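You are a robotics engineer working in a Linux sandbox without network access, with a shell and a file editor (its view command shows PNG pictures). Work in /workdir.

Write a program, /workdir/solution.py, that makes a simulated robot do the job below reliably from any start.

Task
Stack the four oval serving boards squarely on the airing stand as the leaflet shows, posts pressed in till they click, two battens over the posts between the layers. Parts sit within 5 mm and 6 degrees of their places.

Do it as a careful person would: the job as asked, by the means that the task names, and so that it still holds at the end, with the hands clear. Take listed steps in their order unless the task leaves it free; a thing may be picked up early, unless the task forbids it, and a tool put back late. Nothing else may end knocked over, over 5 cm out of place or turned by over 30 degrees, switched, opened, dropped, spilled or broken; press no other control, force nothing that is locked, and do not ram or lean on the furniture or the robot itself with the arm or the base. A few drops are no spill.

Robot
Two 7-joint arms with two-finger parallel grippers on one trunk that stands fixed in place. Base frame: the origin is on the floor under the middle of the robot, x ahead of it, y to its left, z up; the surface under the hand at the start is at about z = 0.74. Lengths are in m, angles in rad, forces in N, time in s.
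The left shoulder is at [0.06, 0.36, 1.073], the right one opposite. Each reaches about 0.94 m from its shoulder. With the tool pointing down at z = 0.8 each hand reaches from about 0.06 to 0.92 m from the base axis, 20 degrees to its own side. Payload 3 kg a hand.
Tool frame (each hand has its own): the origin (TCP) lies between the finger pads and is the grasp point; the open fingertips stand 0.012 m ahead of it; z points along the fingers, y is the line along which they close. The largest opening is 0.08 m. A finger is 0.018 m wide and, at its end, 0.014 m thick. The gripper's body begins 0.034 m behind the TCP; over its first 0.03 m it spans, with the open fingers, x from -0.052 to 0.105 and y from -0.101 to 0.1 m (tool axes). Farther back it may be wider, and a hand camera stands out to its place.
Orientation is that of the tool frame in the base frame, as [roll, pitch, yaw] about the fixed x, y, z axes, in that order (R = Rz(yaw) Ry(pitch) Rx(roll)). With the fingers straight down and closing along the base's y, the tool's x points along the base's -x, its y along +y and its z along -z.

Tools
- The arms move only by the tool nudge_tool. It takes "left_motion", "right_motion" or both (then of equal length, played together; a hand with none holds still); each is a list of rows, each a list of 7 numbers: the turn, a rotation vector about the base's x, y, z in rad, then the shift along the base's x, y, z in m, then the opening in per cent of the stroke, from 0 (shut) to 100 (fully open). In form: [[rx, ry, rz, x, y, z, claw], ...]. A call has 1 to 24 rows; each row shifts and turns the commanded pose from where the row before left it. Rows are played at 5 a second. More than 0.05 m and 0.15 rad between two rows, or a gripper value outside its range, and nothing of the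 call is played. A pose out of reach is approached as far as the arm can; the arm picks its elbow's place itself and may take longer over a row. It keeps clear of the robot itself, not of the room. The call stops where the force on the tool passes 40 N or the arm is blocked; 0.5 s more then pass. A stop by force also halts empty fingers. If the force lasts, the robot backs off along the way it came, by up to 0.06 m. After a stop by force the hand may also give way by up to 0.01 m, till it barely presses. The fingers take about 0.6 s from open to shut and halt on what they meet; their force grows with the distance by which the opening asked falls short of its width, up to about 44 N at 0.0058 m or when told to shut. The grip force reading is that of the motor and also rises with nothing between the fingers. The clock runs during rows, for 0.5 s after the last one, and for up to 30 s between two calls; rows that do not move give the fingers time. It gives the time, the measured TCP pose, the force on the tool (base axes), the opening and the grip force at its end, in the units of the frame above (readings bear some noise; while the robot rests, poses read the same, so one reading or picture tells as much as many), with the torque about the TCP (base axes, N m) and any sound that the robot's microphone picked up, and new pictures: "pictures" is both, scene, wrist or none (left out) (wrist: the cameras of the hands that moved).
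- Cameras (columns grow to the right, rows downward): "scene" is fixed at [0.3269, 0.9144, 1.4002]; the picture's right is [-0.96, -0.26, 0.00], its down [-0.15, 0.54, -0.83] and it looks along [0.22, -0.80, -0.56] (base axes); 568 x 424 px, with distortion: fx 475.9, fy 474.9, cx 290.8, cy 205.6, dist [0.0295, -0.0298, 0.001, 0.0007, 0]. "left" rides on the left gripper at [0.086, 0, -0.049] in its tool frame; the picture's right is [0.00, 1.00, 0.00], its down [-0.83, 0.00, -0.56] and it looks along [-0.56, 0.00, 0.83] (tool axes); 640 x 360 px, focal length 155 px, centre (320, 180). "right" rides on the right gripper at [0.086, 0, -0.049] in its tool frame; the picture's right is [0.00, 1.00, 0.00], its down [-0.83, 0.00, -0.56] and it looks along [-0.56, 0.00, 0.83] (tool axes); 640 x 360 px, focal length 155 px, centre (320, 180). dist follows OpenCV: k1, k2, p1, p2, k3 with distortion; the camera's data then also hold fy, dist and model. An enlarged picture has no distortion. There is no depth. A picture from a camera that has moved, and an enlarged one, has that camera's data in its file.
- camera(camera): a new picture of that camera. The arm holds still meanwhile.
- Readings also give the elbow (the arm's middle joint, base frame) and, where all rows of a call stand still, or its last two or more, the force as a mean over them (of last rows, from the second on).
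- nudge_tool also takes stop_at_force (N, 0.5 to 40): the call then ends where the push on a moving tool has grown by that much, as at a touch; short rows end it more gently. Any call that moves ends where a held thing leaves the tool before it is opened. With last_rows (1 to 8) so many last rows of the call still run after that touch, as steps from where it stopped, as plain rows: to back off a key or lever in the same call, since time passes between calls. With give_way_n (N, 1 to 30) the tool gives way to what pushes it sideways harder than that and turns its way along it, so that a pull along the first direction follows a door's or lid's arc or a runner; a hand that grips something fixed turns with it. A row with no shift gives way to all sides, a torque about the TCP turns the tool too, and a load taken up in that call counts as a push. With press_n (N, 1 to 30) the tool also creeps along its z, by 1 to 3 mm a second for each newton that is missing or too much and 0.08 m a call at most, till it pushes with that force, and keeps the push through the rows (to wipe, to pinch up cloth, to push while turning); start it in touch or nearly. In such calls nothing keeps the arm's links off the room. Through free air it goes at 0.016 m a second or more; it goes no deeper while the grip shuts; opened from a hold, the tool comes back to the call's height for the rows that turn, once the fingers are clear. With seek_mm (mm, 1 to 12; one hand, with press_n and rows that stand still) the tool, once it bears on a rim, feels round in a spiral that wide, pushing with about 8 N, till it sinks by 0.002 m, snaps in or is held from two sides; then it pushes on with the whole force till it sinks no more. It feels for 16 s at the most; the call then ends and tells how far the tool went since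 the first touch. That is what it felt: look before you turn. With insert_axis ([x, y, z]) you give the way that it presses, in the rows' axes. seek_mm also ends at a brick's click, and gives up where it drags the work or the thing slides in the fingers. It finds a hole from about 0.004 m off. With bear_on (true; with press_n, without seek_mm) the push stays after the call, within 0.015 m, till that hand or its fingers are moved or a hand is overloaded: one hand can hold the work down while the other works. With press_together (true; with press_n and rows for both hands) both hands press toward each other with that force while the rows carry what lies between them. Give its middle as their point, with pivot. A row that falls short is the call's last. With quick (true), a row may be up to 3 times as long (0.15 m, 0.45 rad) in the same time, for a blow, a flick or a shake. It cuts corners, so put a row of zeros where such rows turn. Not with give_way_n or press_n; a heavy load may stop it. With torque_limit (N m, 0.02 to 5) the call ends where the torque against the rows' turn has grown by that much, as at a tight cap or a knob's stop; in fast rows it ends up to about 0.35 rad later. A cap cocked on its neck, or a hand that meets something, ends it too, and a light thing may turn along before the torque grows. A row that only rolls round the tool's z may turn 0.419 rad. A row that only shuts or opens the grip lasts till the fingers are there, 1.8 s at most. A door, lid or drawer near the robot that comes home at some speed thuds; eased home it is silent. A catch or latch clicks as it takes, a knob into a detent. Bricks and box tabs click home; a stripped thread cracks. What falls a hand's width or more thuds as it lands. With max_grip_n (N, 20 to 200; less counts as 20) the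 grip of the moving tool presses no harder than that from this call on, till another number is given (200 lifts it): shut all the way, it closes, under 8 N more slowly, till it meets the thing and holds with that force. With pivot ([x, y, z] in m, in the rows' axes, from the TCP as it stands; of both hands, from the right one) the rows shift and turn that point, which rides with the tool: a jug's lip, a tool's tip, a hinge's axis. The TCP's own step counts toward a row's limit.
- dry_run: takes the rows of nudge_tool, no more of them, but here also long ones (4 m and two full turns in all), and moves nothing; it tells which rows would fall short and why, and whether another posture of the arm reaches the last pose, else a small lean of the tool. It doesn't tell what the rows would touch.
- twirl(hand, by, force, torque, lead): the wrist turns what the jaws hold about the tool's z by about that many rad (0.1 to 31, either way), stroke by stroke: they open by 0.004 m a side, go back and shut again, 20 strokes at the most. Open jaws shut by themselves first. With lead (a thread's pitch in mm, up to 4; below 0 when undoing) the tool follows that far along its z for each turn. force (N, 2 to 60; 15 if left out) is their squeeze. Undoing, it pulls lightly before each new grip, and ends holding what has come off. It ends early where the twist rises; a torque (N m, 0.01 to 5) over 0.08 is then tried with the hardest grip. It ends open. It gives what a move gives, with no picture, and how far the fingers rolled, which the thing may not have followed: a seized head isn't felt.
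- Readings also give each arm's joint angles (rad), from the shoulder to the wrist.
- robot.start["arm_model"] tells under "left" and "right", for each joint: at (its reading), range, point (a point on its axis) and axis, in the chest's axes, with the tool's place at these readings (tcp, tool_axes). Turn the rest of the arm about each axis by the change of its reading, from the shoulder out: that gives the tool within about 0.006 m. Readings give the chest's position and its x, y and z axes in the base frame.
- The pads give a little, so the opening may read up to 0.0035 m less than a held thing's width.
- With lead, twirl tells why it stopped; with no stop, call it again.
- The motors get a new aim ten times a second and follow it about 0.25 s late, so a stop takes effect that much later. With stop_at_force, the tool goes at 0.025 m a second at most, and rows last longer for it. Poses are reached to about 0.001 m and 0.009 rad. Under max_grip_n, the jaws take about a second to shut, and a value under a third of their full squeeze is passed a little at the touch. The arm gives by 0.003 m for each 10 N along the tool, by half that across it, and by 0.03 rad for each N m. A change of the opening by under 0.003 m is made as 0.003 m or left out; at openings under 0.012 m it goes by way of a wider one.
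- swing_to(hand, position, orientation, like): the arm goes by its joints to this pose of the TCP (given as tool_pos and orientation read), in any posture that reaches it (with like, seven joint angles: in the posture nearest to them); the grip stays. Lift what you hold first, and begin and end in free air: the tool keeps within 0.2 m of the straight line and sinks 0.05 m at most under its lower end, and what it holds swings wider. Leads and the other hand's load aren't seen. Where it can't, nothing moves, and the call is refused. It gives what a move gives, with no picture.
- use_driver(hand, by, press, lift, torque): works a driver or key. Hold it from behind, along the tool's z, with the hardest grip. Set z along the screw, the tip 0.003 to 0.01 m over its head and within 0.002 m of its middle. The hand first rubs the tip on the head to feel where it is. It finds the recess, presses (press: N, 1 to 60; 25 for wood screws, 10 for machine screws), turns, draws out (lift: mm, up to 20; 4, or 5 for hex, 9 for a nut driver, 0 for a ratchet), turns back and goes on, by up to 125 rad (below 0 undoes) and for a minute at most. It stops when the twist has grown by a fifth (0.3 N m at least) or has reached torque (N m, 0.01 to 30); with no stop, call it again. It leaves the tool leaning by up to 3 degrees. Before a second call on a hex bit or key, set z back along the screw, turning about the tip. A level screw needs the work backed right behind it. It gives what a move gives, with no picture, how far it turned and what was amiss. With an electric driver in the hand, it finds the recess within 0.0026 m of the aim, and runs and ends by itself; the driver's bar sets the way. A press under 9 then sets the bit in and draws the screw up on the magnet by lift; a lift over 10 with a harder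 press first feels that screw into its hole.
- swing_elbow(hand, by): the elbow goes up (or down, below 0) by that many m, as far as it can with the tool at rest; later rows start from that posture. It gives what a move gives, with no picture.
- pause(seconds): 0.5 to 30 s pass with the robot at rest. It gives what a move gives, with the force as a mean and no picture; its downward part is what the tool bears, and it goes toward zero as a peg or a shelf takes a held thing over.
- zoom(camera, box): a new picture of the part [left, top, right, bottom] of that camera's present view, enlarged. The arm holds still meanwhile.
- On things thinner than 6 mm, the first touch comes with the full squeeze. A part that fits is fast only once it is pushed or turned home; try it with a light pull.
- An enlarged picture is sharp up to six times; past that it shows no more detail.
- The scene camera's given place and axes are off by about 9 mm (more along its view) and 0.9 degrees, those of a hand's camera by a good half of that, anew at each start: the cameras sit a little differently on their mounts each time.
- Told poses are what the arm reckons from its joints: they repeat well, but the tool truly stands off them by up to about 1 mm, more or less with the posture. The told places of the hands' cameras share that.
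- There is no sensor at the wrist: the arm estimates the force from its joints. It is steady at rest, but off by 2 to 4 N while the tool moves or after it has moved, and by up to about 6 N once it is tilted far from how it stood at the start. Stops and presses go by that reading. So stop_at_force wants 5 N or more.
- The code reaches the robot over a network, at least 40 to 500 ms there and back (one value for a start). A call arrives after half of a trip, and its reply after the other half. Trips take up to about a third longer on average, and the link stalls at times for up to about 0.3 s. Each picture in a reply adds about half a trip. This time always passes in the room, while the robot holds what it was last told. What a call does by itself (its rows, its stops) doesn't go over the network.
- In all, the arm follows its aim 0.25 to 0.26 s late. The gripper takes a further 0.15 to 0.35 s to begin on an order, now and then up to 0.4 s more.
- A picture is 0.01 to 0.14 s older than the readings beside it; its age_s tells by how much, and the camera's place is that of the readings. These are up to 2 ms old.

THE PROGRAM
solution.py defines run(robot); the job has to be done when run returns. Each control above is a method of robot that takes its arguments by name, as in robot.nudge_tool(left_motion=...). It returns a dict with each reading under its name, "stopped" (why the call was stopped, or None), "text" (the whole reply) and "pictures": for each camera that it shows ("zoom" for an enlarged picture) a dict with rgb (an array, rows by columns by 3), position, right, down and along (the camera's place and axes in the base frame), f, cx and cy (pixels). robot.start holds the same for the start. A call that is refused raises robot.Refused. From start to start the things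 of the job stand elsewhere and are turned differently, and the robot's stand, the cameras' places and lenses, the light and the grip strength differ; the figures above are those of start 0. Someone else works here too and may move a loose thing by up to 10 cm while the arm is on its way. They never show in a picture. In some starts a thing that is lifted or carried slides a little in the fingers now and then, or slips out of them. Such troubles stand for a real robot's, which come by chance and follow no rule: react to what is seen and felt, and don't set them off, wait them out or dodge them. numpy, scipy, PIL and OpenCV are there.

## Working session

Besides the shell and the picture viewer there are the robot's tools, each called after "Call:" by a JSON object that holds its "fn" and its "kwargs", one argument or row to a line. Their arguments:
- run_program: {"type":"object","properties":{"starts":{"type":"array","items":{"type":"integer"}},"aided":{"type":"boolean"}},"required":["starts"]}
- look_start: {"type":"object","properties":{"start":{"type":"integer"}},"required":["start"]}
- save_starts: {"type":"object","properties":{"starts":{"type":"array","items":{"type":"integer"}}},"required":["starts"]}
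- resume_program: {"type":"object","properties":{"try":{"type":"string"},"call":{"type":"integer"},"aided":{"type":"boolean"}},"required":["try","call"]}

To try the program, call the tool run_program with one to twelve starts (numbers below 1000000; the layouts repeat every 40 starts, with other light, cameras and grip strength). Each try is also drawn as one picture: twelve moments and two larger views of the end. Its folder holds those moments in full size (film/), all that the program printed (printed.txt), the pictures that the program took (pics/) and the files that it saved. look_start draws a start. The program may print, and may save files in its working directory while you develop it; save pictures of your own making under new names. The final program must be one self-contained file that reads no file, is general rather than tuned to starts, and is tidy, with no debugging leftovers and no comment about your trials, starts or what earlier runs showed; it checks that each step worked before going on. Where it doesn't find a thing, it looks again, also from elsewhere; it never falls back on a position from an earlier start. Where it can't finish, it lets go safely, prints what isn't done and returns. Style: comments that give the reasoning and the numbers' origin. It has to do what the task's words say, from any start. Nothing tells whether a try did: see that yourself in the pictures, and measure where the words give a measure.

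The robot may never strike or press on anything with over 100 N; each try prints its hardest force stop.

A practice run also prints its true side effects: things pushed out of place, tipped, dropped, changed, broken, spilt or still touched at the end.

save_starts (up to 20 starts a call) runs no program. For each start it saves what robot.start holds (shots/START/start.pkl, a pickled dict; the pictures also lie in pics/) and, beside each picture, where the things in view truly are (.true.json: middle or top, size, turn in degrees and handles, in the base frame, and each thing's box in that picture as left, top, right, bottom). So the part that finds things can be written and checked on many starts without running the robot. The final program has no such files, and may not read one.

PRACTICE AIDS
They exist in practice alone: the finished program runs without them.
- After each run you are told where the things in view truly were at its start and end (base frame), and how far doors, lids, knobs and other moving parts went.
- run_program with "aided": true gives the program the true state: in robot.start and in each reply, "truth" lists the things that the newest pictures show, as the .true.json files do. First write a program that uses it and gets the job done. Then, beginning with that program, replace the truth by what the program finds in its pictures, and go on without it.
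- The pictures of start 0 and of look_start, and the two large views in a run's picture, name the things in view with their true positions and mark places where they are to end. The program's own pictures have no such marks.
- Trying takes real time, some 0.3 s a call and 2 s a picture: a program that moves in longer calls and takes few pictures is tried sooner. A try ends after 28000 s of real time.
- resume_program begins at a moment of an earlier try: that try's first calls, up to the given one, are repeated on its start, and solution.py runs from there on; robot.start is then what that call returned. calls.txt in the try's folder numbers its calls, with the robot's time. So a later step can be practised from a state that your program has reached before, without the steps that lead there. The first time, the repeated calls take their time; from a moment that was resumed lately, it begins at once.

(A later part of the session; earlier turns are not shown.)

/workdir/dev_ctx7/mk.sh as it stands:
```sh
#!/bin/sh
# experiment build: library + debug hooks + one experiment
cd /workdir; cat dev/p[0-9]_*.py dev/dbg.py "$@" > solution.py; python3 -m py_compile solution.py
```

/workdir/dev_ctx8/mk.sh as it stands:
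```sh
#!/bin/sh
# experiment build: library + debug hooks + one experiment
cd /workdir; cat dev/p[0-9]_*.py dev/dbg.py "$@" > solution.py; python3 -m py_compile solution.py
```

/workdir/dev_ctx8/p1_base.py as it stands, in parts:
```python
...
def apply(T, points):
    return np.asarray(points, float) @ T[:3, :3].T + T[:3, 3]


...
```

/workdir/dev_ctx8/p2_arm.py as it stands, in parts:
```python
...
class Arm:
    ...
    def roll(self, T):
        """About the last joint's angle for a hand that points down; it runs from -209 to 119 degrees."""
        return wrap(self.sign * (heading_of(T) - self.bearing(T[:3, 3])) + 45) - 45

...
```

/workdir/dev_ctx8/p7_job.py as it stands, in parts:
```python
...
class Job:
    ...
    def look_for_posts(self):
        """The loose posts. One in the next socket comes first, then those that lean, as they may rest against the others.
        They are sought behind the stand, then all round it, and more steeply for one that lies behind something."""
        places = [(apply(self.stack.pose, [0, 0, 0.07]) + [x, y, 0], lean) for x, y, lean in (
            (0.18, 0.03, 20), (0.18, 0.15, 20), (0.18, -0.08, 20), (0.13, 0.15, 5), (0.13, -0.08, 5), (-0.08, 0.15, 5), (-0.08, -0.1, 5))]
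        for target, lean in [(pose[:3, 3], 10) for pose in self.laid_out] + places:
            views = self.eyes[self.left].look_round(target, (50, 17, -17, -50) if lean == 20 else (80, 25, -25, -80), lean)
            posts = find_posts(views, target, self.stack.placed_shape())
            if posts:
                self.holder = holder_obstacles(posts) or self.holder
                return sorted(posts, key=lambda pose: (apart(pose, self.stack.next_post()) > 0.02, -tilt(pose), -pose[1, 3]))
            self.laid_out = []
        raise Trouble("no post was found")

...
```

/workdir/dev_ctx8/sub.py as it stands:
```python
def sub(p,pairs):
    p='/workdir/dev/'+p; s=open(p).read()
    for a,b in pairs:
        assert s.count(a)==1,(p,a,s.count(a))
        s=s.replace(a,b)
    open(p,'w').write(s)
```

```bash
cd /workdir && sed -n 331,740p dev/p7_job.py
```

```text
        raise Trouble("no board was found")

    def board_end(self):
        """Which way the hand leans along the board. The wrist lays a board only with the fingers well
        off the arm's own plane; a stand that is turned far to the left takes the mirrored grip."""
        return -1 if direction(self.stack.pose[:, 1]) > 45 else 1

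    def board_grip(self, arm, board):
        """The hand's pose and the board's once it is gripped: 28 mm off the middle, so that the camera's
        stalk passes outside a post. A far board is leant a little toward the robot, as the rack allows."""
        end = self.board_end()
        local = inv(board) @ hand_down(apply(board, [0.028 * end, 0.06, 0]), direction(-end * board[:, 0]), -20 if end > 0 else -25)
        for tip in (0, 3, 6, 9):
            leaning = board @ shift(y=-BOARD[1] / 2) @ turn("x", tip) @ shift(y=BOARD[1] / 2)
            if arm.slack(shift(z=0.075) @ leaning @ local) > 0.004:
                return leaning @ local, leaning
        raise Trouble("a board is out of reach")

    def see_board(self):
        """The hand clears the posts as long as the board has not slid by more than 10 mm or 10 degrees."""
        slid, turned = self.see_held([self.eyes[self.left].look()], BOARD_SHAPE, [0.002, 0.008, 0.0003, 0.002, 0.002, 0.15],
                                     [0.012, 0.012, 0.008, 0.005, 0.0025, 0.0015])
        if slid > 0.01 or turned > 10:
            raise BadGrip("a board has slid in the fingers")

    def take_board(self):
        arm, eye = self.use(self.left)
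        board = (self.expected or self.look_for_boards(eye))[0]
        heading = heading_of(self.board_grip(arm, board)[0])
        arm.travel(arm.within_reach(eye.aimed(board[:3, 3], heading, -19, 0.26)), gap=0.036)
        board, share = fit_board_on_edge(eye.look(), board)
        if share < 0.3:
            raise Trouble("a board is no longer where it was")
        self.expected = [board @ shift(z=-k * RACK_PITCH) for k in range(1, LAYERS - self.stack.boards)]
        self.rack = rack_obstacles(self.expected)
        grip, leaning = self.board_grip(arm, board)
        # The far finger has to come down behind the board as it stands; it draws the board over as it shuts.
        leant = apart(board @ shift(y=0.06), leaning @ shift(y=0.06))
        arm.move(shift(z=0.075) @ grip, gaps=[0.036 + 2 * leant])
        self.close_on(arm, grip, leaning, [BOARD[2]])
        arm.move(shift(z=0.075) @ grip, step=0.015)
        self.see_board()

    def lay_pose(self):
        """Where a board is let go: its far edge on the support, the near one raised. It lands within 8 mm.
        Close to the rack it cannot be pushed back from that end, so it is laid toward the other, and
        further if it would brush the boards there; the hand clears the posts up to 30 mm."""
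        cramped = clearance(apply(self.stack.pose, [[-BOARD[0] / 2, 0, 0]]), self.rack) < 0.07
        for aside in np.arange(0.008 * cramped, 0.027, 0.002):
            pose = (self.stack.pose @ turn("z", -LAY_YAW * self.board_end()) @ shift(aside, 0.06, level(self.stack.boards))
                    @ turn("x", -LAY_TILT) @ shift(0, -0.06, BOARD[2] / 2) @ turn("z", 180))
            if min(clearance(points, self.rack) for points, _ in placed(pose, BOARD_SHAPE)) > 0.006:
                break
        return pose

    def put_board(self):
        """The large face looks at the robot in the rack; a turn of the forearm brings it up."""
        arm, eye = self.use(self.left)
        tilted = self.lay_pose()
        over = at_height(tilted @ inv(self.held), TURNING[2])
        if not self.upright:
            arm.rise(HIGH)
            arm.move(shift(*(TURNING - arm.aim[:3, 3])) @ arm.aim, step=0.03)
            before, posture = (arm.aim, arm.joints), [0.6, -0.1, 0, 2.2, -1.7, 0.9, 0.6 if self.board_end() > 0 else -2.4]
            # The arm may find no swing to a pose with its wrist nearly straight; it then turns the rest by rows.
            if not any(arm.swing(swivel(over, by), posture) for by in (0, 30, 45, -30)):
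                raise Trouble("the arm finds no way to turn a board flat")
            self.upright = arm.aim, *before
        arm.move(over)
        self.see_board()
        goal = tilted @ inv(self.held)
        arm.move(at_height(goal, 1.02), step=0.02)
        if arm.feel(shift(z=-0.005) @ goal, step=0.004) > 0.012:
            raise BadGrip("a board does not go down between the posts")
        # The board sinks with the lower finger as the jaws open slowly, and slides off it as the hand draws back.
        arm.run([arm.aim] * 6, 0.01, gaps=[0.02, 0.03, 0.04, 0.05, 0.065, STROKE])
        self.carrier = self.upright = None
        self.stack.boards += 1
        back = -arm.aim[:3, 2] * [1, 1, 0] / np.cos(np.radians(LAY_TILT))
        arm.feel(shift(*0.04 * back) @ arm.aim, force=10, step=0.004)
        out = shift(*0.03 * back + 0.015 * UP) @ arm.aim
        arm.move(out, step=0.01)
        arm.move(at_height(out, 1.02))
        arm.rise(1.12)
        arm.park()

    def see_top_board(self):
        """The top board's place, and how it lies off that."""
        arm, eye = self.use(self.left)
        eye.go_over(self.stack.middle(), 0.27)
        view = eye.look(around(self.stack.middle(), 0.19))
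        self.stack.refit(eye, view, top_board=False)
        place = self.stack.pose @ board_place(self.stack.boards - 1)
        pose, share = fit_shape([view], BOARD_SHAPE, place, [0.01, 0.01, 0.001, 0.005, 0.005, 0.05],
                                [0.03, 0.02, 0.01, 0.005, 0.002], parts_above(self.stack.placed_shape(), place[2, 3] + 0.01))
        if share < 0.5:
            raise Trouble("a board does not lie flat between the posts")
        return place, inv(place) @ pose

    def square_board(self):
        """Push the top board by its rim till it is well within 5 mm and 6 degrees. What a push leaves
        over is the difference between the arm's and the camera's idea of a place; the next allows for it."""
        bias, pushed = np.zeros(3), None
        for pushes in range(9):
            place, off = self.see_top_board()
            miss, yaw = norm(off[:2, 3]), abs(direction(off[:, 0]))
            if miss < (0.002 if pushes < 4 else 0.003) and yaw < (3 if pushes < 4 else 4):
                return

            def excess(spot):
                return (apply(off, spot[0]) - spot[0]) @ spot[1]

            if pushed is not None:
                bias += np.clip(excess(pushed), -0.003, 0.003) * pushed[1]
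            # Pushes on the shoulders turn it, once it lies about right lengthwise; those on the flanks shift it.
            turning = [spot for spot in SHOULDERS if yaw > 3 and abs(off[0, 3]) < 0.008 and excess(spot) > 0.003]
            shifting = [spot for spot in FLANKS if excess(spot) > 0.0012]
            for k, spot in enumerate(sorted(turning, key=excess)[::-1] + sorted(shifting, key=excess)[::-1]):
                if self.push(apply(place, spot[0] - bias), -place[:3, :3] @ spot[1], excess(spot) + norm(bias)):
                    pushed = spot if k >= len(turning) else None
                    break
            else:
                break
        if miss > 0.0045 or yaw > 5:
            raise Trouble("a board cannot be set square")

    def push(self, point, inward, distance):
        """Push the top board's rim in to a point with the outside of a finger; tells whether there was room."""
        options = []
        for (by, gap), lean in product(((0, 0), (180, 0), (90, 0), (-90, 0), (90, STROKE), (-90, STROKE)), (0, -20, 20)):
            T = hand_down(point, direction(inward) + by, lean)
            tips = apply(T, box((-0.009, 0.009), (-gap / 2 - 0.014, gap / 2 + 0.014), (0, 0.012)))
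            options.append((shift(*-inward * ((tips - point) @ inward).max()) @ T, gap))
        back = shift(*-(distance + 0.006) * inward)
        choices = self.roomy(options, self.stack.post_obstacles(), also=back)
        if not choices:
            return False
        arm, goal, gap = self.ready(choices)
        arm.travel(shift(z=0.035) @ back @ goal, gap=gap)
        if arm.feel(back @ goal, step=0.003) < 0.003:
            arm.feel(goal, force=12)
            arm.move(back @ goal, step=0.01)
        arm.rise(CRUISE)
        return True

    # Battens

    def look_for_battens(self):
        """Those that lie flat, the nearest first. They are sought where one has been laid out, then to the stand's right."""
        eye = self.use(self.right)[1]
        places = [0, self.stack.pose[1, 3]] + np.array([[0.62, -0.27], [0.5, -0.35], [0.7, -0.35], [0.5, -0.15], [0.42, 0.05]])
        for x, y in [spot[:2, 3] for spot in self.laid_out[-1:]] + list(places):
            eye.go_over([x, y, TABLE], 0.4)
            view = eye.look(around([x, y, TABLE], 0.27))
            eye.learn_grey(view)
            battens = find_battens(view)
            if battens and not (self.laid_out and battens[0][0, 3] > TABLE_EDGE + 0.13):
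                foot = leaflet_behind(view, battens[-1])
                self.leaflet += [foot] if foot else []
                return battens
            self.laid_out = []
        raise Trouble("no batten was found")

    def look_again(self, arm, batten):
        view = self.eyes[arm].look()
        pose, share = max((fit_batten(view, batten, placed(turn("x", roll), BATTEN_SHAPE)) for roll in (0, 90)),
                          key=lambda fit: fit[1])
        if share < 0.4 or apart(pose, batten) > 0.004:
            raise Trouble("a batten is no longer where it was")
        return pose

    def rake(self, batten):
        """The gripper's body reaches 0.1 m over a batten's side, so one that lies along the leaflet's
        foot is drawn away from it with the fingertips. Tells whether that was the case."""
        along = abs(batten[1, 0]) > 0.9 and batten[2, 3] < TABLE + BATTEN[2]
        if not (along and self.leaflet and np.median(self.leaflet) - batten[0, 3] < 0.085):
            return False
        away = flat(*batten[:2, 3], wrap(direction(batten[:2, 1]), 180))
        options = [(away @ hand_down([0.0255, 0, 0.0215], 0, lean), 0.04) for lean in (12, 20, 28)]
        arm, behind, gap = self.ready(self.roomy(options, self.stack.obstacles()))
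        arm.travel(shift(z=0.06) @ behind, gap=gap)
        behind = shift(*(self.look_again(arm, batten) - batten)[:3, 3]) @ behind
        arm.move(shift(z=0.03) @ behind)
        if arm.feel(behind, step=0.003) < 0.006:
            arm.feel(shift(*-0.058 * away[:3, 0]) @ arm.aim, force=10, step=0.005)
        arm.rise(CRUISE)
        return True

    def room_at(self, batten, local, others):
        """The room round a hand at a batten, and the gap that gives most. Other things, up to 0.18 m
        tall, may stand 3 cm beyond the battens' right ends, which lie 0.3 m or more to the right of the stand."""
        x, y, _ = min(apply(batten, [[-0.104, 0, 0], [0.104, 0, 0]]), key=lambda end: end[1])
        beyond = flat(x, min(y, self.stack.pose[1, 3] - 0.3) - 0.08, 0), 0.1, 0.05, TABLE + 0.18
        obstacles = self.stack.obstacles() + batten_obstacles(others) + self.rack + [beyond]
        obstacles += leaflet_obstacles(np.median(self.leaflet)) if self.leaflet else []
        return max((min(clearance(apply(batten @ local, hand_points(gap)), obstacles), (gap - BATTEN[1]) / 2), gap)
                   for gap in (0.03, 0.034, 0.04))

    def batten_plans(self, batten, others, goal, offsets=(BATTEN_GRIP,)):
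        """Ways to carry a batten to a goal, as (arm, hand in the batten's frame, gap, turn at the goal). Best
        are those with room, then those that lean the camera up, since they go lowest on the posts."""
        plans, tall = [], self.stack.post_obstacles() + self.rack
        for offset, end, lean in product(offsets, (0, 180), (-20, 0, 15)):
            local = turn("z", end) @ hand_down([-offset, 0, 0.009], 0, lean)
            room, gap = self.room_at(batten, local, others)
            for arm, flip in product(self.arms, (0, 180)):
                here, there = batten @ local, goal @ turn("z", flip) @ local
                if (room > 0.001 and arm.can_take(here, shift(z=0.1) @ here, there, at_height(there, CRUISE))
                        and clearance(arm.wrist(here), tall) > 0.01 and not self.is_blocked(here)):
                    plans.append((-min(room, 0.005) + abs(lean + 20) * 2e-5, (arm, local, gap, flip)))
        return [plan for _, plan in sorted(plans, key=lambda rated: rated[0])]

    def take_batten(self):
        for _ in range(3):
            if not (self.troubled and self.tidy_a_batten()):
                break
        place = self.stack.pose @ batten_place(self.stack.battens)
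        for _ in range(3):
            batten, *others = self.look_for_battens()
            plans = self.batten_plans(batten, others, place)
            if plans or not (self.rake(batten) or self.lay_out_batten(batten, others)):
                break
        if not plans:
            raise Trouble("a batten cannot be taken")
        arm, local, gap, self.flip = plans[0]
        self.lift_batten(arm, batten, local, gap)
        if self.width != BATTEN[1]:
            raise BadGrip("a batten lies on its side")
        self.see_batten()

    def tidy_a_batten(self):
        """A batten may have slipped out and lie on its side, on the stack or on another. The way from the battens
        to the stack is searched till all that are left are seen to lie flat on the table. Tells whether one was moved."""
        arm, eye = self.use(self.right)
        eye.go_over(self.stack.middle(), 0.27)
        self.stack.refit(eye, eye.look(around(self.stack.middle(), 0.19)))
        lying, (stand_x, stand_y) = [], self.stack.pose[:2, 3]
        for x, y in ((0.68, -0.25), (0.5, -0.25), (stand_x, -0.02), (0.45, -0.05)):
            target = np.array([x, stand_y + y, TABLE + 0.06])
            arm, eye = self.use(self.right)
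            views = eye.look_round(target, arm.bearing(target) + np.array([-90, -10, 70, 150]), 5)
            lying = flat_battens(views, lying)
            if len(lying) + self.stack.battens >= 2 * LAYERS - 2:
                break
            known = self.stack.placed_shape() + [part for pose in lying for part in placed(pose, BATTEN_SHAPE)]
            # Pale wood further right than the battens ever lie belongs to other things.
            fallen = [pose for pose in find_any_battens(views, target, known) if pose[1, 3] > stand_y - 0.4]
            fallen.sort(key=lambda pose: -pose[2, 3])
            for k, batten in enumerate(fallen):
                if self.lay_out_batten(batten, lying + fallen[:k] + fallen[k + 1:]) or self.rake(batten):
                    self.square_board()
                    return True
        return False

    def lay_out_batten(self, batten, others):
        """Lay a batten flat along the table's edge, where both arms reach it and there is room round it.
        Tells whether that was done."""
        place = self.stack.pose @ batten_place(self.stack.battens)
        obstacles = self.stack.obstacles() + batten_obstacles(others + self.laid_out)
        for y, x in product((0, -0.1, 0.1, -0.23, 0.23), (0.08, 0.06)):
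            spot = flat(TABLE_EDGE + x, y, 90, TABLE + BATTEN[2] / 2)
            # A batten on its side tips at 38 degrees. Held by its upper 10 mm, it can be rolled
            # by 32 about its near edge before the gripper's body meets the table.
            edge = apply(spot, [0, BATTEN[2] / 2, -BATTEN[2] / 2])
            roll = shift(*edge) @ turn("y", -32) @ shift(*-edge)
            tipping = self.roomy([(spot @ hand_down([0, 0, 0.018], by), 0.036) for by in (0, 180)], obstacles, roll)
            if tipping and clearance(batten_points(spot), obstacles) > 0.015 and self.batten_plans(spot, others, place):
                for arm, local, gap, flip in self.batten_plans(batten, others, spot, (0, 0.03, -0.03, 0.06, -0.06)):
                    if self.room_at(spot @ turn("z", flip), local, others)[0] > 0.005:
                        self.lift_batten(arm, batten, local, gap)
                        self.laid_out.append(spot)
                        self.put_down(spot @ turn("z", flip))
                        if self.width == BATTEN[2]:
                            self.tip_over(spot, roll, *self.ready(tipping))
                        return True
        return False

    def tip_over(self, batten, roll, arm, grip, gap):
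        """Roll a batten that lies on its side, loosen the jaws and let the upper finger push it over."""
        arm.travel(shift(z=0.06) @ grip, gap=gap)
        self.close_on(arm, grip, batten, [BATTEN[2]])
        arm.move(shift(z=0.01) @ grip, shift(z=0.01) @ roll @ grip, step=0.02)
        arm.feel(roll @ grip)
        self.let_go(0.028)
        arm.feel(shift(x=-0.025) @ arm.aim, step=0.003)
        arm.rise(CRUISE)

    def see_batten(self):
        view = self.eyes[self.carrier].look()
        _, turned = self.see_held([view], BATTEN_SHAPE, [0.003, 0.0005, 0.003, 0.003, 0.08, 0.004],
                                  [0.015, 0.01, 0.005, 0.0025, 0.0015])
        if turned > 8:
            raise BadGrip("a batten has slid in the fingers")
        return view

    def lift_batten(self, arm, batten, local, gap):
        """The jaws' opening tells whether it lies flat or on its side."""
        self.use(arm)
        arm.travel(shift(z=0.06) @ batten @ local, gap=gap)
        batten = self.look_again(arm, batten)
        self.close_on(arm, batten @ local, batten, BATTEN[:0:-1])
        self.draw_out(way_out(batten_points(batten), batten[:3, 0], self.stack.board_obstacles()))
        arm.move(shift(z=0.066) @ arm.aim, step=0.01)

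    def put_batten(self):
        arm, eye = self.use(self.carrier)

        def at(underside):
            place = self.stack.pose @ batten_place(self.stack.battens) @ turn("z", self.flip)
            return at_height(place, underside + BATTEN[2] / 2) @ inv(self.held)

        # Halfway between the rail and the stand's middle the camera sees both the batten and the stack.
        inward = self.stack.middle() - at(POST_TOP)[:3, 3]
        arm.travel(arm.within_reach(shift(*0.5 * inward[:2]) @ at(POST_TOP + 0.06)))
        view = self.see_batten()
        self.stack.refit(eye, view, placed(arm.pose @ self.held, BATTEN_SHAPE))
        arm.move(at(POST_TOP + 0.03), at(POST_TOP + 0.008), step=0.02)
        arm.trim(self.held[:3, 3], (at(POST_TOP + 0.006) @ self.held)[:3, 3])
        if arm.feel(shift(z=-0.028) @ arm.aim) > 0.008:
            raise Trouble("a batten does not go over its posts")
        # Down to the board, or as far as the hand clears the posts' tops; it slides the rest.
        rest = TABLE + level(self.stack.battens // 2) + BOARD[2]
        obstacles = self.stack.post_obstacles() + self.rack
        low = next((z for z in np.arange(rest + 0.001, POST_TOP - 0.022, 0.002)
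                    if clearance(apply(at(z), hand_points(0.04)), obstacles) > 0.004), POST_TOP - 0.022)
        arm.feel(at_height(arm.aim, at(low)[2, 3]), force=15, step=0.005)
        self.let_go(0.04)
        self.stack.battens += 1
        arm.move(at_height(arm.aim, CRUISE), step=0.03)

    def seat_batten(self):
        """A batten may stick as it slides down. The fingertips press on its middle and feel its height."""
        place = self.stack.pose @ batten_place(self.stack.battens - 1) @ shift(z=BATTEN[2] / 2 + 0.012)
        options = [(place @ hand_down([0, 0, 0], by, lean), 0) for lean in (0, 15) for by in (45, -45, 135, -135)]
        arm, touch, gap = self.ready(self.roomy(options, self.stack.post_obstacles()))
        arm.travel(at_height(touch, CRUISE), gap=gap)
        arm.move(at_height(touch, min(touch[2, 3] + 0.06, POST_TOP + 0.02)))
        arm.feel(shift(z=-0.008) @ touch, force=10, step=0.003)
        high = arm.pose[2, 3] - touch[2, 3]
        arm.rise(CRUISE)
        if abs(high) > 0.003:
            raise Trouble("a batten does not lie on its board")

    # The whole

    def steps(self):
        """The leaflet's order."""
        numbers = count(1)
        yield "finding the stand", self.find_stand
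        for k in range(len(CORNERS)):
            yield f"post {k + 1}", partial(self.add, next(numbers), self.take_post, self.put_post)
        yield "finding the battens", self.calibrate_right_camera
        for layer in range(LAYERS):
            yield f"board {layer + 1}", partial(self.add, next(numbers), self.take_board, self.put_board)
            yield f"squaring board {layer + 1}", self.square_board
            for k in range(2 * layer, min(2 * layer + 2, 2 * LAYERS - 2)):
                yield f"batten {k + 1}", partial(self.add, next(numbers), self.take_batten, self.put_batten)
                yield f"seating batten {k + 1}", self.seat_batten

    def add(self, number, take, put):
        """Add the part of this number to the stack, going on from wherever an earlier attempt broke off."""
        if self.stack.posts + self.stack.boards + self.stack.battens < number:
            if self.carrier is None:
                take()
                self.held_well = True
            put()

    def recover(self):
        """Back to a state that a step can start from: the hands up, and a part either held well or not at all."""
        if self.carrier:
            self.carrier.grip(0)
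            if self.carrier.opening < 0.003:
                self.carrier = self.upright = None
            elif not (self.held_well and self.carrier.holds(self.width)):
                self.put_down(self.source)
        for arm in self.arms:
            if arm.pose[2, 3] < CRUISE - 0.005:
                arm.feel(at_height(arm.pose, CRUISE), force=15, step=0.01)
            if arm is not self.carrier:
                arm.park()

    def attempt(self, name, step):
        """Tells whether the step was done."""
        self.troubled, self.blocked = False, []
        for _ in range(TRIES):
            try:
                if self.troubled:
                    self.recover()
                step()
                return True
            except Trouble as trouble:
                print(f"{name}: {trouble}")
                self.troubled, self.expected = True, []
                self.held_well &= not isinstance(trouble, BadGrip)
        return False


def run(robot):
    job = Job(robot)
    steps = job.steps()
    for name, step in steps:
        if not job.attempt(name, step):
            print("Not done:", ", ".join([name] + [later for later, _ in steps]))
            break
    job.held_well = False
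    job.attempt("clearing the hands", job.recover)
```

```bash
cd /workdir && ls runs | tail -10; cat dev/dbg.py; cat dev/e26.py; ls runs/036_start24 | head -20; cat runs/036_start24/printed.txt | tail -30
```

```text
035_start8
035_start9
036_start12
036_start14
036_start16
036_start18
036_start20
036_start22
036_start24
036_start26


import pickle as _pk, sys as _sys, time as _time, traceback as _tb
from PIL import Image as _Im
np.set_printoptions(precision=4, suppress=True, linewidth=200)
_log = open('log.txt', 'a')
_n = [0]
def log(*a, **k):
    print(*a, file=_log, flush=True, **k)
def _who(k=2):
    f = _sys._getframe(k); names = []
    while f and len(names) < 3 and f.f_code.co_name not in ('step', 'attempt'):
        if f.f_code.co_name not in ('run', '<lambda>', '_logged'): names.append(f.f_code.co_name)
        f = f.f_back
    return '<'.join(names)
def _truth(r):
    return [(t['name'], t['centre'], t['yaw'], t['tilt']) for t in r.get('truth', [])]
_play = Arm.play
def _logged(self, rows, **o):
    r = _play(self, rows, **o)
    known = ('left_', 'right_', 'chest', 'time_s', 'left joints allow', 'right joints allow')
    extra = [l for l in r['text'].split('\n') if not l.startswith(known)]
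    extra = [l.replace("the force on the tool changed by as much as was asked; the commanded pose now lies on the row's line, as far along as the tool got", 'touch') for l in extra]
    s = self.side
    log(f"{r['time_s']:.1f}", s[0], len(rows), _who(), *o.values(), 'p', r[s + '_tool_pos'], 'F', r[s + '_ft_force'], 'op', r[s + '_opening'],
        'q', np.round(r[s + '_joint angles'], 1).tolist(), extra or '')
    return r
Arm.play = _logged
_swing = Arm.swing
def _swung(self, goal, posture):
    try:
        return _swing(self, goal, posture)
    finally:
        r = self.readings; s = self.side
        log(f"{r['time_s']:.1f}", s[0], 'SWING', _who(), 'p', r[s + '_tool_pos'], 'miss %.1f' % (apart(self.pose, goal) * 1000), 'op', r[s + '_opening'], 'q', np.round(r[s + '_joint angles'], 1).tolist(),
            [l for l in r['text'].split('\n') if not l.startswith(('left_', 'right_', 'chest', 'time_s', 'left joints allow', 'right joints allow'))] or '')
Arm.swing = _swung
_look = Eye.look
def _looked(self, points=None):
    v = _look(self, points); _n[0] += 1; v.number = _n[0]
    _pk.dump(dict(v.__dict__, rgb=None, side=self.arm.side), open(f'v{_n[0]:03d}.pkl', 'wb'))
    _Im.fromarray(v.rgb).save(f'v{_n[0]:03d}.png')
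    log('   LOOK', _n[0], self.arm.side, _who(), 'zoom %.1f' % (v.f / self.f))
    return v
Eye.look = _looked
_fit = fit_shape
_fits = []
def fit_shape(views, shape, guess, spread, reaches, in_front=()):
    pose, share = _fit(views, shape, guess, spread, reaches, in_front)
    d = inv(guess) @ pose
    _fits.append(dict(views=[v.number for v in views], shape=shape, guess=guess, spread=spread, reaches=reaches, in_front=in_front, pose=pose, share=share))
    log('   FIT', len(_fits) - 1, [v.number for v in views], _who(), 'share %.2f' % share, 'd', np.round(d[:3, 3] * 1000, 1), np.round(Rotation.from_matrix(d[:3, :3]).as_rotvec(degrees=True), 1),
        'at', pose[:3, 3], '%.1f' % direction(pose[:, 0]))
    return pose, share
_attempt = Job.attempt
def _attempted(self, name, step):
    log('STEP', name)
    return _attempt(self, name, step)
Job.attempt = _attempted
_init = Trouble.__init__
def _tinit(self, *a):
    log('TROUBLE', *a, _who()); Exception.__init__(self, *a)
Trouble.__init__ = _tinit
_fm = fit_mount
def fit_mount(s, *a):
    m = _fm(s, *a); log('   MOUNT', m[0] * 1000, m[1], [len(h) for _, h in s]); return m
_run = run
def run(robot):
    try:
        _run(robot)
    finally:
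        _pk.dump(_fits, open('fits.pkl', 'wb'))
# drops two posts on purpose along the low carry, then lets the real steps recover; posts only
def run(robot):
    job=Job(robot)
    arm=job.left
    rng=np.random.default_rng(int(abs(arm.readings['right_tool_pos'][0])*1e4)+SEED)
    when=set(rng.choice(4,2,replace=False).tolist())
    put=job.put_post
    def put_post():
        if job.stack.posts in when:
            when.discard(job.stack.posts)
            hole=apply(job.stack.pose,SOCKETS[job.stack.posts])
            goal=arm.within_reach(hand_down(hole + (POST_GRIP + 0.035) * UP, arm.bearing(hole), 15))
            real=arm.run
            def cut(goals,step,gaps=None,**o):
                rows=arm.rows(goals,step,gaps)[:24]
                k=int(rng.integers(0,min(len(rows),13)))
                rows=[r[:6]+[r[6] if j<k-1 else 24.0] for j,r in enumerate(rows[:k+3])]
                arm.play(rows); arm.aim=arm.pose; arm.gap=0.0192
                log('DROP',k,len(rows),arm.pose[:3,3]); print('drop at',np.round(arm.pose[:3,3],3))
                raise Trouble('dropped on purpose')
            arm.run=cut
            try: job.carry_post(goal)
            finally: del arm.run
        put()
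    job.put_post=put_post
    for name,step in job.steps():
        if name.startswith('finding the bat'): break
        if not job.attempt(name,step): print('FAILED',name); break
    job.held_well=False
    job.attempt("clearing the hands", job.recover)
    _pk.dump(_fits, open('fits.pkl', 'wb'))
SEED=5
calls.txt
film
film.png
fits.pkl
log.txt
pics
printed.txt
solution.py
v001.pkl
v001.png
v002.pkl
v002.png
v003.pkl
v003.png
v004.pkl
v004.png
v005.pkl
v005.png
v006.pkl
v006.png
drop at [0.617 0.24  0.957]
post 1: dropped on purpose
drop at [0.67  0.044 0.958]
post 4: dropped on purpose
post 4: the left arm was stopped on its way
post 4: the left arm was stopped on its way
post 4: the left arm was stopped on its way
post 4: the hand met something on the way down
post 4: the grip missed
```

```bash
cd /workdir && grep -n -i "stop" runs/036_start24/log.txt | cut -c1-220 | head -40; grep -n "TROUBLE\|STEP" runs/036_start24/log.txt | cut -c1-200
```

```text
102:125.0 l 15 feel<put_down<take_post 7 p [0.348, 0.1175, 0.7556] F [0.9, -0.2, 1.1] op 0.0123 q [-1.1, -0.8, 2.1, 2.6, 1.5, 0.6, -1.9] ['stopped in row 14 (left hand): touch']
103:126.0 l 4 feel<put_down<take_post 7 p [0.3481, 0.1174, 0.7556] F [0.5, -0.2, 1.5] op 0.0123 q [-1.1, -0.8, 2.1, 2.6, 1.5, 0.6, -1.9] ['stopped in row 2 (left hand): touch']
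136:182.0 l 24 feel<put_post<put_post 6 p [0.5381, 0.2545, 0.9248] F [1.7, 0.5, 0.3] op 0.0126 q [0.3, 0.1, -0.1, 2.8, 0.0, -0.3, -0.0] ['stopped in row 20 (left hand): touch']
137:183.2 l 11 feel<put_post<put_post 6 p [0.5383, 0.2545, 0.9248] F [-0.2, 1.7, 1.8] op 0.0126 q [0.3, 0.1, -0.1, 2.8, 0.0, -0.3, -0.0] ['stopped in row 3 (left hand): touch']
196:246.2 l 24 feel<put_post<put_post 6 p [0.4953, 0.0868, 0.9232] F [0.1, -1.4, 1.2] op 0.0137 q [0.1, 0.1, 0.5, 2.5, -0.1, 0.3, 0.1] ['stopped in row 19 (left hand): touch']
197:247.4 l 11 feel<put_post<put_post 6 p [0.4955, 0.0866, 0.9231] F [0.9, -1.1, 1.3] op 0.0137 q [0.1, 0.1, 0.5, 2.5, -0.1, 0.3, 0.1] ['stopped in row 3 (left hand): touch']
205:255.3 l 17 put_post<put_post<add 30 p [0.4834, 0.0924, 0.9081] F [-2.6, -1.0, 3.0] op 0.0135 q [0.1, 0.1, 0.5, 2.6, -0.1, 0.3, 0.1] ['heard: snap', 'stopped in row 12 (left hand): touch']
222:277.4 l 24 feel<put_post<put_post 6 p [0.7103, 0.1996, 0.924] F [-1.2, 0.0, 0.3] op 0.0137 q [-0.0, 0.5, 0.3, 1.9, -0.2, 0.5, 0.2] ['stopped in row 20 (left hand): touch']
223:278.6 l 11 feel<put_post<put_post 6 p [0.7106, 0.1996, 0.924] F [-0.5, 0.0, 0.0] op 0.0137 q [-0.0, 0.5, 0.3, 1.9, -0.2, 0.5, 0.2] ['stopped in row 3 (left hand): touch']
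233:288.9 l 18 put_post<put_post<add 30 p [0.6995, 0.2019, 0.9088] F [-0.7, 0.3, 2.7] op 0.0135 q [-0.0, 0.4, 0.3, 2.0, -0.2, 0.5, 0.2] ['heard: snap', 'stopped in row 15 (left hand): touch']
356:404.7 l 3 move<lift_post<take_post p [0.5695, 0.0097, 0.7725] F [0.6, -0.3, -0.8] op 0.0 q [-0.0, 0.8, 0.6, 1.9, -0.7, 0.7, -2.3] ['hardest press of base, trunk or arm so far: 34 N', 'stopped in row 3 (left hand): th
357:TROUBLE the left arm was stopped on its way move<lift_post<take_post
390:456.5 l 3 move<lift_post<take_post p [0.6219, -0.0205, 0.7741] F [0.9, -1.4, -1.8] op 0.0 q [-0.1, 1.1, 0.8, 1.6, -0.9, 0.9, -2.3] ['hardest press of base, trunk or arm so far: 34 N', 'stopped in row 2 (left hand): t
391:TROUBLE the left arm was stopped on its way move<lift_post<take_post
424:507.5 l 3 move<lift_post<take_post p [0.6234, -0.0195, 0.7762] F [0.7, -1.1, -1.7] op 0.0 q [-0.0, 1.1, 0.8, 1.5, -0.8, 1.0, -2.3] ['hardest press of base, trunk or arm so far: 34 N', 'stopped in row 3 (left hand): t
425:TROUBLE the left arm was stopped on its way move<lift_post<take_post
456:555.9 l 12 feel<feel_down<close_on 7 p [0.6761, -0.0261, 0.7711] F [1.3, -0.3, 0.4] op 0.0241 q [0.0, 1.1, 0.8, 1.4, -0.9, 1.0, -2.4] ['hardest press of base, trunk or arm so far: 34 N', 'stopped in row 10 (left hand
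457:557.0 l 6 feel<feel_down<close_on 7 p [0.6764, -0.0264, 0.771] F [1.9, -1.2, 0.3] op 0.0241 q [0.0, 1.2, 0.8, 1.3, -0.9, 1.0, -2.4] ['hardest press of base, trunk or arm so far: 34 N', 'stopped in row 3 (left hand): 
614:735.3 l 15 feel<put_down<take_post 7 p [0.3499, 0.0889, 0.7607] F [1.3, 0.0, 1.8] op 0.0123 q [-1.4, -0.5, 2.4, 2.6, 1.2, 0.4, -1.7] ['hardest press of base, trunk or arm so far: 34 N', 'stopped in row 14 (left hand)
615:736.5 l 3 feel<put_down<take_post 7 p [0.3498, 0.0889, 0.7606] F [1.0, -0.9, -0.3] op 0.0123 q [-1.4, -0.5, 2.4, 2.6, 1.2, 0.4, -1.7] ['hardest press of base, trunk or arm so far: 34 N', 'stopped in row 3 (left hand)
637:774.0 l 12 feel<feel_down<close_on 7 p [0.3485, 0.0874, 0.7576] F [-0.8, -3.0, 0.8] op 0.0234 q [-1.3, -1.0, 2.3, 2.1, 0.2, 1.2, -0.8] ['hardest press of base, trunk or arm so far: 34 N', 'stopped in row 12 (left han
648:793.1 l 24 feel<put_post<put_post 6 p [0.646, 0.0384, 0.9225] F [1.3, 0.8, 1.9] op 0.0126 q [0.4, 0.4, 0.0, 2.1, -0.5, -0.1, 0.4] ['hardest press of base, trunk or arm so far: 34 N', 'stopped in row 20 (left hand): t
649:794.4 l 10 feel<put_post<put_post 6 p [0.646, 0.0394, 0.9224] F [0.6, -1.0, 0.1] op 0.0126 q [0.4, 0.4, 0.0, 2.1, -0.5, -0.1, 0.4] ['hardest press of base, trunk or arm so far: 34 N', 'stopped in row 4 (left hand): t
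658:800.6 l 6 feel<put_post<put_post 6 p [0.6394, 0.0448, 0.9222] F [2.7, 0.0, -0.8] op 0.0126 q [0.4, 0.4, 0.0, 2.2, -0.5, -0.1, 0.4] ['hardest press of base, trunk or arm so far: 34 N', 'stopped in row 6 (left hand): t
659:802.0 l 4 feel<put_post<put_post 6 p [0.6382, 0.0454, 0.9224] F [1.0, -0.5, -0.5] op 0.0126 q [0.4, 0.4, 0.0, 2.2, -0.5, -0.1, 0.4] ['hardest press of base, trunk or arm so far: 34 N', 'stopped in row 4 (left hand): 
667:807.3 l 6 feel<put_post<put_post 6 p [0.6408, 0.0454, 0.922] F [0.8, 0.1, -0.1] op 0.0126 q [0.4, 0.4, 0.0, 2.2, -0.5, -0.1, 0.4] ['hardest press of base, trunk or arm so far: 34 N', 'stopped in row 5 (left hand): to
668:808.7 l 4 feel<put_post<put_post 6 p [0.6404, 0.0452, 0.9219] F [1.4, 0.4, -0.8] op 0.0126 q [0.4, 0.4, 0.0, 2.2, -0.5, -0.1, 0.4] ['hardest press of base, trunk or arm so far: 34 N', 'stopped in row 4 (left hand): t
1:STEP finding the stand
29:STEP post 1
60:TROUBLE dropped on purpose cut<move<carry_post
151:STEP post 2
208:STEP post 3
236:STEP post 4
247:TROUBLE dropped on purpose cut<move<carry_post
357:TROUBLE the left arm was stopped on its way move<lift_post<take_post
391:TROUBLE the left arm was stopped on its way move<lift_post<take_post
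425:TROUBLE the left arm was stopped on its way move<lift_post<take_post
458:TROUBLE the hand met something on the way down feel_down<close_on<lift_post
493:TROUBLE the grip missed close_on<lift_post<take_post
681:STEP clearing the hands
```

```bash
cd /workdir && sed -n 345,358p runs/036_start24/log.txt | cut -c1-520; echo; sed -n 386,391p runs/036_start24/log.txt | cut -c1-520; grep -n -m3 "hardest press" runs/036_start24/log.txt | cut -c1-400; grep -l "hardest press" runs/03[0-5]*/log.txt
```

```text
   FIT 118 [61, 62, 63, 64] fit_post<post_through<find_rods share 0.12 d [ 1.4  2.8 -5. ] [ 0.8 -3.5  0. ] at [ 0.6311 -0.0988  0.7713] 23.1
   FIT 119 [61, 62, 63, 64] fit_post<post_through<find_rods share 0.14 d [ 3.5 -8.  -4.2] [7.  1.4 0. ] at [ 0.8024 -0.0422  0.7601] 18.8
   FIT 120 [61, 62, 63, 64] fit_post<post_through<find_rods share 0.24 d [ 6.1 -2.6 -7. ] [ 1.2 -3.2  0. ] at [ 0.8297 -0.0722  0.7408] 17.4
387.1 l 19 move<travel<lift_post p [0.5687, 0.0083, 0.9408] F [0.2, -0.9, 1.9] op 0.0241 q [-0.2, 0.5, 0.9, 1.9, -0.5, 0.9, -2.4] 
392.5 l 24 feel<feel_down<lift_post 7 p [0.5698, 0.0082, 0.8687] F [0.9, -0.7, 0.4] op 0.0241 q [-0.1, 0.6, 0.8, 1.9, -0.6, 0.8, -2.4] 
396.8 l 18 feel<feel_down<lift_post 7 p [0.5698, 0.0085, 0.8147] F [0.5, 0.0, 0.7] op 0.0241 q [-0.0, 0.7, 0.7, 1.9, -0.7, 0.7, -2.3] 
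   LOOK 65 left lift_post<take_post<add zoom 1.6
   FIT 121 [65] fit_post<lift_post<take_post share 0.98 d [ 0.  -1.5 -0. ] [-0.1  0.  -0. ] at [0.6074 0.0007 0.7475] 167.9
399.5 l 9 feel<feel_down<close_on 7 p [0.5694, 0.0097, 0.7896] F [2.4, -1.4, -0.4] op 0.0241 q [-0.0, 0.8, 0.6, 1.9, -0.7, 0.7, -2.3] 
402.5 l 12 feel<feel_down<close_on 7 p [0.5719, 0.0078, 0.7614] F [-0.1, 1.1, 0.1] op 0.0241 q [0.0, 0.8, 0.6, 1.9, -0.8, 0.7, -2.3] ['the left forearm leant on something, up to 34 N', 'hardest press of base, trunk or arm so far: 34 N']
403.9 l 2 grip<close_on<lift_post p [0.5715, 0.0079, 0.7612] F [1.9, -1.8, 11.3] op 0.0111 q [0.0, 0.9, 0.6, 1.9, -0.7, 0.7, -2.3] ['the left forearm leant on something, up to 34 N', 'hardest press of base, trunk or arm so far: 34 N']
404.7 l 3 move<lift_post<take_post p [0.5695, 0.0097, 0.7725] F [0.6, -0.3, -0.8] op 0.0 q [-0.0, 0.8, 0.6, 1.9, -0.7, 0.7, -2.3] ['hardest press of base, trunk or arm so far: 34 N', 'stopped in row 3 (left hand): the held thing left the tool; the commanded pose is now the measured one']
TROUBLE the left arm was stopped on its way move<lift_post<take_post
405.7 l 2 grip<recover p [0.5695, 0.0101, 0.7723] F [1.4, 0.3, -0.4] op 0.0 q [-0.0, 0.8, 0.6, 1.9, -0.7, 0.7, -2.3] ['hardest press of base, trunk or arm so far: 34 N']

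   FIT 134 [70] fit_post<lift_post<take_post share 0.97 d [ 0.  -1.2 -0. ] [ 0.2  0.  -0. ] at [ 0.6032 -0.0167  0.749 ] 168.3
451.2 l 9 feel<feel_down<close_on 7 p [0.6219, -0.0208, 0.7936] F [0.8, -0.5, 0.5] op 0.0244 q [-0.1, 1.0, 0.8, 1.6, -0.9, 0.9, -2.3] ['hardest press of base, trunk or arm so far: 34 N']
454.2 l 12 feel<feel_down<close_on 7 p [0.622, -0.0202, 0.7593] F [0.7, -0.4, 1.4] op 0.0244 q [-0.0, 1.1, 0.8, 1.6, -0.9, 0.9, -2.3] ['hardest press of base, trunk or arm so far: 34 N']
455.6 l 2 grip<close_on<lift_post p [0.6222, -0.02, 0.7607] F [-0.2, 0.3, 3.4] op 0.0112 q [-0.0, 1.1, 0.8, 1.6, -0.9, 0.9, -2.3] ['hardest press of base, trunk or arm so far: 34 N']
456.5 l 3 move<lift_post<take_post p [0.6219, -0.0205, 0.7741] F [0.9, -1.4, -1.8] op 0.0 q [-0.1, 1.1, 0.8, 1.6, -0.9, 0.9, -2.3] ['hardest press of base, trunk or arm so far: 34 N', 'stopped in row 2 (left hand): the held thing left the tool; the commanded pose is now the measured one']
TROUBLE the left arm was stopped on its way move<lift_post<take_post
354:402.5 l 12 feel<feel_down<close_on 7 p [0.5719, 0.0078, 0.7614] F [-0.1, 1.1, 0.1] op 0.0241 q [0.0, 0.8, 0.6, 1.9, -0.8, 0.7, -2.3] ['the left forearm leant on something, up to 34 N', 'hardest press of base, trunk or arm so far: 34 N']
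355:403.9 l 2 grip<close_on<lift_post p [0.5715, 0.0079, 0.7612] F [1.9, -1.8, 11.3] op 0.0111 q [0.0, 0.9, 0.6, 1.9, -0.7, 0.7, -2.3] ['the left forearm leant on something, up to 34 N', 'hardest press of base, trunk or arm so far: 34 N']
356:404.7 l 3 move<lift_post<take_post p [0.5695, 0.0097, 0.7725] F [0.6, -0.3, -0.8] op 0.0 q [-0.0, 0.8, 0.6, 1.9, -0.7, 0.7, -2.3] ['hardest press of base, trunk or arm so far: 34 N', 'stopped in row 3 (left hand): the held thing left the tool; the commanded pose is now the measured one']
runs/035_start5/log.txt
```

```bash
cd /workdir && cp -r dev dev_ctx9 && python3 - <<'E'
exec(open('/workdir/dev/sub.py').read())
sub('p7_job.py',[('''        They are sought behind the stand, then all round it, and more steeply for one that lies behind something."""
        places = [(apply(self.stack.pose, [0, 0, 0.07]) + [x, y, 0], lean) for x, y, lean in (
            (0.18, 0.03, 20), (0.18, 0.15, 20), (0.18, -0.08, 20), (0.13, 0.15, 5), (0.13, -0.08, 5), (-0.08, 0.15, 5), (-0.08, -0.1, 5))]
''','''        They are sought behind the stand, then more steeply all round it and as far as a dropped one may roll."""
        behind = [(0.18, y, 20) for y in (0.03, 0.15, -0.08)]
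        round_it = [(x, y, 5) for x, y in ((0.13, 0.15), (0.13, -0.08), (-0.08, 0.15), (-0.08, -0.1), (-0.12, 0.4), (0.13, 0.4))]
        places = [(apply(self.stack.pose, [0, 0, 0.07]) + [x, y, 0], lean) for x, y, lean in behind + round_it]
''')])
E
sh dev/mk.sh dev/e26.py; grep -n "stand" runs/036_start12/log.txt | head -5 | cut -c1-200
```

```text
1:STEP finding the stand
2:0.9 r 1 park<use<find_stand p [0.5196, -0.2783, 1.0904] F [-1.0, -0.6, 0.0] op 0.0801 q [0.1, -0.3, 0.1, 2.3, 0.0, 1.1, 0.2] 
3:2.7 r SWING park<use<find_stand p [0.379, -0.5399, 1.1202] miss 1.0 op 0.0801 q [-0.4, -0.6, -0.1, 2.5, -0.1, 1.2, -0.4] 
5:   LOOK 1 left find_stand zoom 1.0
6:   FIT 0 [1] find_stand<find_stand share 0.43 d [-0.4  0.6 -5.4] [0. 0. 0.] at [0.5981 0.108  0.7346] -20.9
```

Call:
{"fn": "run_program", "kwargs": {
  "starts": [12,16],
  "aided": true
}}

```text
start 12: the program ran to its end; ended at 1400 s after 691 calls; force stops 0; side effects: bs post0 is still touched; picture: runs/037_start12/film.png
truly, at the start (base frame, m): airing stand middle [0.593, 0.101, 0.761], turned -111.0 degrees; oval serving board middle [0.644, 0.496, 0.832], turned -91.0 degrees; spacer batten middle [0.393, -0.154, 0.75], turned 165.0 degrees; spacer batten middle [0.532, -0.201, 0.75], turned -174.0 degrees; oval serving board middle [0.702, 0.495, 0.832], turned -91.0 degrees; spacer batten middle [0.622, -0.19, 0.75], turned 173.0 degrees; spacer batten middle [0.693, -0.173, 0.75], turned -180.0 degrees; oval serving board middle [0.76, 0.494, 0.832], turned -91.0 degrees; spacer batten middle [0.739, -0.17, 0.75], turned -180.0 degrees; spacer batten middle [0.783, -0.158, 0.75], turned 180.0 degrees; oval serving board middle [0.818, 0.493, 0.832], turned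 -91.0 degrees; corner post middle [0.777, 0.19, 0.826], turned 90.0 degrees; corner post middle [0.776, 0.14, 0.826], turned 90.0 degrees; corner post middle [0.776, 0.09, 0.826], turned 90.0 degrees; corner post middle [0.776, 0.04, 0.826], turned 90.0 degrees; glass tube middle [0.595, -0.405, 0.818], turned 90.0 degrees
truly, at the end (base frame, m): airing stand middle [0.592, 0.102, 0.761], turned -110.0 degrees; oval serving board middle [0.644, 0.496, 0.832], turned -91.0 degrees; spacer batten middle [0.393, -0.154, 0.75], turned 165.0 degrees; spacer batten middle [0.532, -0.201, 0.75], turned -174.0 degrees; oval serving board middle [0.702, 0.495, 0.832], turned -91.0 degrees; spacer batten middle [0.622, -0.19, 0.75], turned 173.0 degrees; spacer batten middle [0.693, -0.173, 0.75], turned -180.0 degrees; oval serving board middle [0.76, 0.494, 0.832], turned -91.0 degrees; spacer batten middle [0.739, -0.17, 0.75], turned -180.0 degrees; spacer batten middle [0.783, -0.158, 0.75], turned 180.0 degrees; oval serving board middle [0.818, 0.493, 0.832], turned -91.0 degrees; corner post middle [0.134, 0.313, 0.747], turned -45.0 degrees; corner post middle [0.54, 0.212, 0.847], turned 88.0 degrees; corner post middle [0.481, 0.052, 0.847], turned 70.0 degrees; corner post middle [0.703, 0.151, 0.847], turned 102.0 degrees; glass tube middle [0.595, -0.405, 0.818], turned 90.0 degrees
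drop at [0.541 0.213 0.959]
post 1: dropped on purpose
post 4: the left arm was stopped on its way
post 4: the left arm was stopped on its way
drop at [0.503 0.019 1.092]
post 4: dropped on purpose
post 4: no post was found
post 4: no post was found
post 4: no post was found
post 4: no post was found
post 4: no post was found
FAILED post 4

start 16: the program ran to its end; ended at 464 s after 236 calls; force stops 0; side effects: none; picture: runs/037_start16/film.png
truly, at the start (base frame, m): airing stand middle [0.604, 0.107, 0.761], turned -85.0 degrees; oval serving board middle [0.651, 0.424, 0.832], turned -83.0 degrees; spacer batten middle [0.478, -0.141, 0.75], turned 165.0 degrees; spacer batten middle [0.557, -0.136, 0.75], turned -179.0 degrees; oval serving board middle [0.709, 0.43, 0.832], turned -83.0 degrees; spacer batten middle [0.618, -0.139, 0.75], turned 5.0 degrees; spacer batten middle [0.684, -0.155, 0.75], turned 178.0 degrees; oval serving board middle [0.766, 0.437, 0.832], turned -83.0 degrees; spacer batten middle [0.749, -0.163, 0.75], turned -180.0 degrees; spacer batten middle [0.796, -0.17, 0.75], turned -180.0 degrees; oval serving board middle [0.824, 0.444, 0.832], turned -83.0 degrees; corner post middle [0.78, 0.2, 0.826], turned 90.0 degrees; corner post middle [0.78, 0.15, 0.826], turned 90.0 degrees; corner post middle [0.78, 0.1, 0.826], turned 90.0 degrees; corner post middle [0.78, 0.05, 0.826], turned 90.0 degrees; glass tube middle [0.595, -0.405, 0.818], turned 90.0 degrees
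truly, at the end (base frame, m): airing stand middle [0.604, 0.106, 0.761], turned -84.0 degrees; oval serving board middle [0.651, 0.424, 0.832], turned -83.0 degrees; spacer batten middle [0.478, -0.141, 0.75], turned 165.0 degrees; spacer batten middle [0.557, -0.136, 0.75], turned -179.0 degrees; oval serving board middle [0.709, 0.43, 0.832], turned -83.0 degrees; spacer batten middle [0.618, -0.139, 0.75], turned 5.0 degrees; spacer batten middle [0.684, -0.155, 0.75], turned 178.0 degrees; oval serving board middle [0.766, 0.437, 0.832], turned -83.0 degrees; spacer batten middle [0.749, -0.163, 0.75], turned -180.0 degrees; spacer batten middle [0.796, -0.17, 0.75], turned -180.0 degrees; oval serving board middle [0.824, 0.444, 0.832], turned -83.0 degrees; corner post middle [0.498, 0.155, 0.767], turned 86.0 degrees; corner post middle [0.509, 0.182, 0.847], turned 83.0 degrees; corner post middle [0.872, 0.171, 0.747], turned 129.0 degrees; corner post middle [0.526, 0.013, 0.847], turned 83.0 degrees; glass tube middle [0.595, -0.405, 0.818], turned 90.0 degrees
drop at [0.51  0.183 0.959]
post 1: dropped on purpose
drop at [0.652 0.057 1.089]
post 2: dropped on purpose
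post 2: the hand met something on the way down
post 2: the hand met something on the way down
post 3: the hand met something on the way down
post 3: the hand met something on the way down
post 3: the hand met something on the way down
post 3: no post can be taken
post 3: no post can be taken
post 3: no post can be taken
post 3: no post can be taken
post 3: no post can be taken
FAILED post 3
```

```bash
cd /workdir && cat dev/p[0-9]_*.py > /tmp/final.py && awk 'length>120{c++} END{print c" lines >120"}' /tmp/final.py && awk 'length>125{print FNR": "length}' /tmp/final.py | tr '\n' ' ' && python3 - <<'E'
import ast,re,collections
src=open('/tmp/final.py').read()
t=ast.parse(src)
names=collections.Counter()
for n in ast.walk(t):
    if isinstance(n,ast.Name) and isinstance(n.ctx,ast.Load): names[n.id]+=1
    if isinstance(n,ast.Attribute) and isinstance(n.ctx,ast.Load): names[n.attr]+=1
print()
for n in ast.walk(t):
    if isinstance(n,(ast.FunctionDef,ast.ClassDef)) and names[n.name]==0: print('unused def',n.name)
    if isinstance(n,(ast.Import,ast.ImportFrom)):
        for a in n.names:
            if names[a.asname or a.name]==0: print('unused import',a.name)
    if isinstance(n,ast.Name) and isinstance(n.ctx,ast.Store) and names[n.id]==0 and n.id!='_': print('unused name',n.id,n.lineno)
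    if isinstance(n,ast.Attribute) and isinstance(n.ctx,ast.Store) and names[n.attr]==0: print('unused attr',n.attr,n.lineno)
# unused locals / args
for f in ast.walk(t):
    if isinstance(f,ast.FunctionDef):
        loads={n.id for n in ast.walk(f) if isinstance(n,ast.Name) and isinstance(n.ctx,ast.Load)}
        stores={n.id for n in ast.walk(f) if isinstance(n,ast.Name) and isinstance(n.ctx,ast.Store)}|{a.arg for a in f.args.args}
        u=stores-loads-{'_','self'}
        if u: print('unused in',f.name,u)
E
```

```text
32 lines >120
494: 127 813: 131 939: 128 1069: 128 1232: 129 1263: 127 1266: 128 1417: 132 1556: 127 
unused def __init__
unused def __init__
unused def __init__
unused def __init__
unused def __init__
unused in post_through {'known'}
unused in put_board {'eye'}
unused in see_top_board {'arm'}
```

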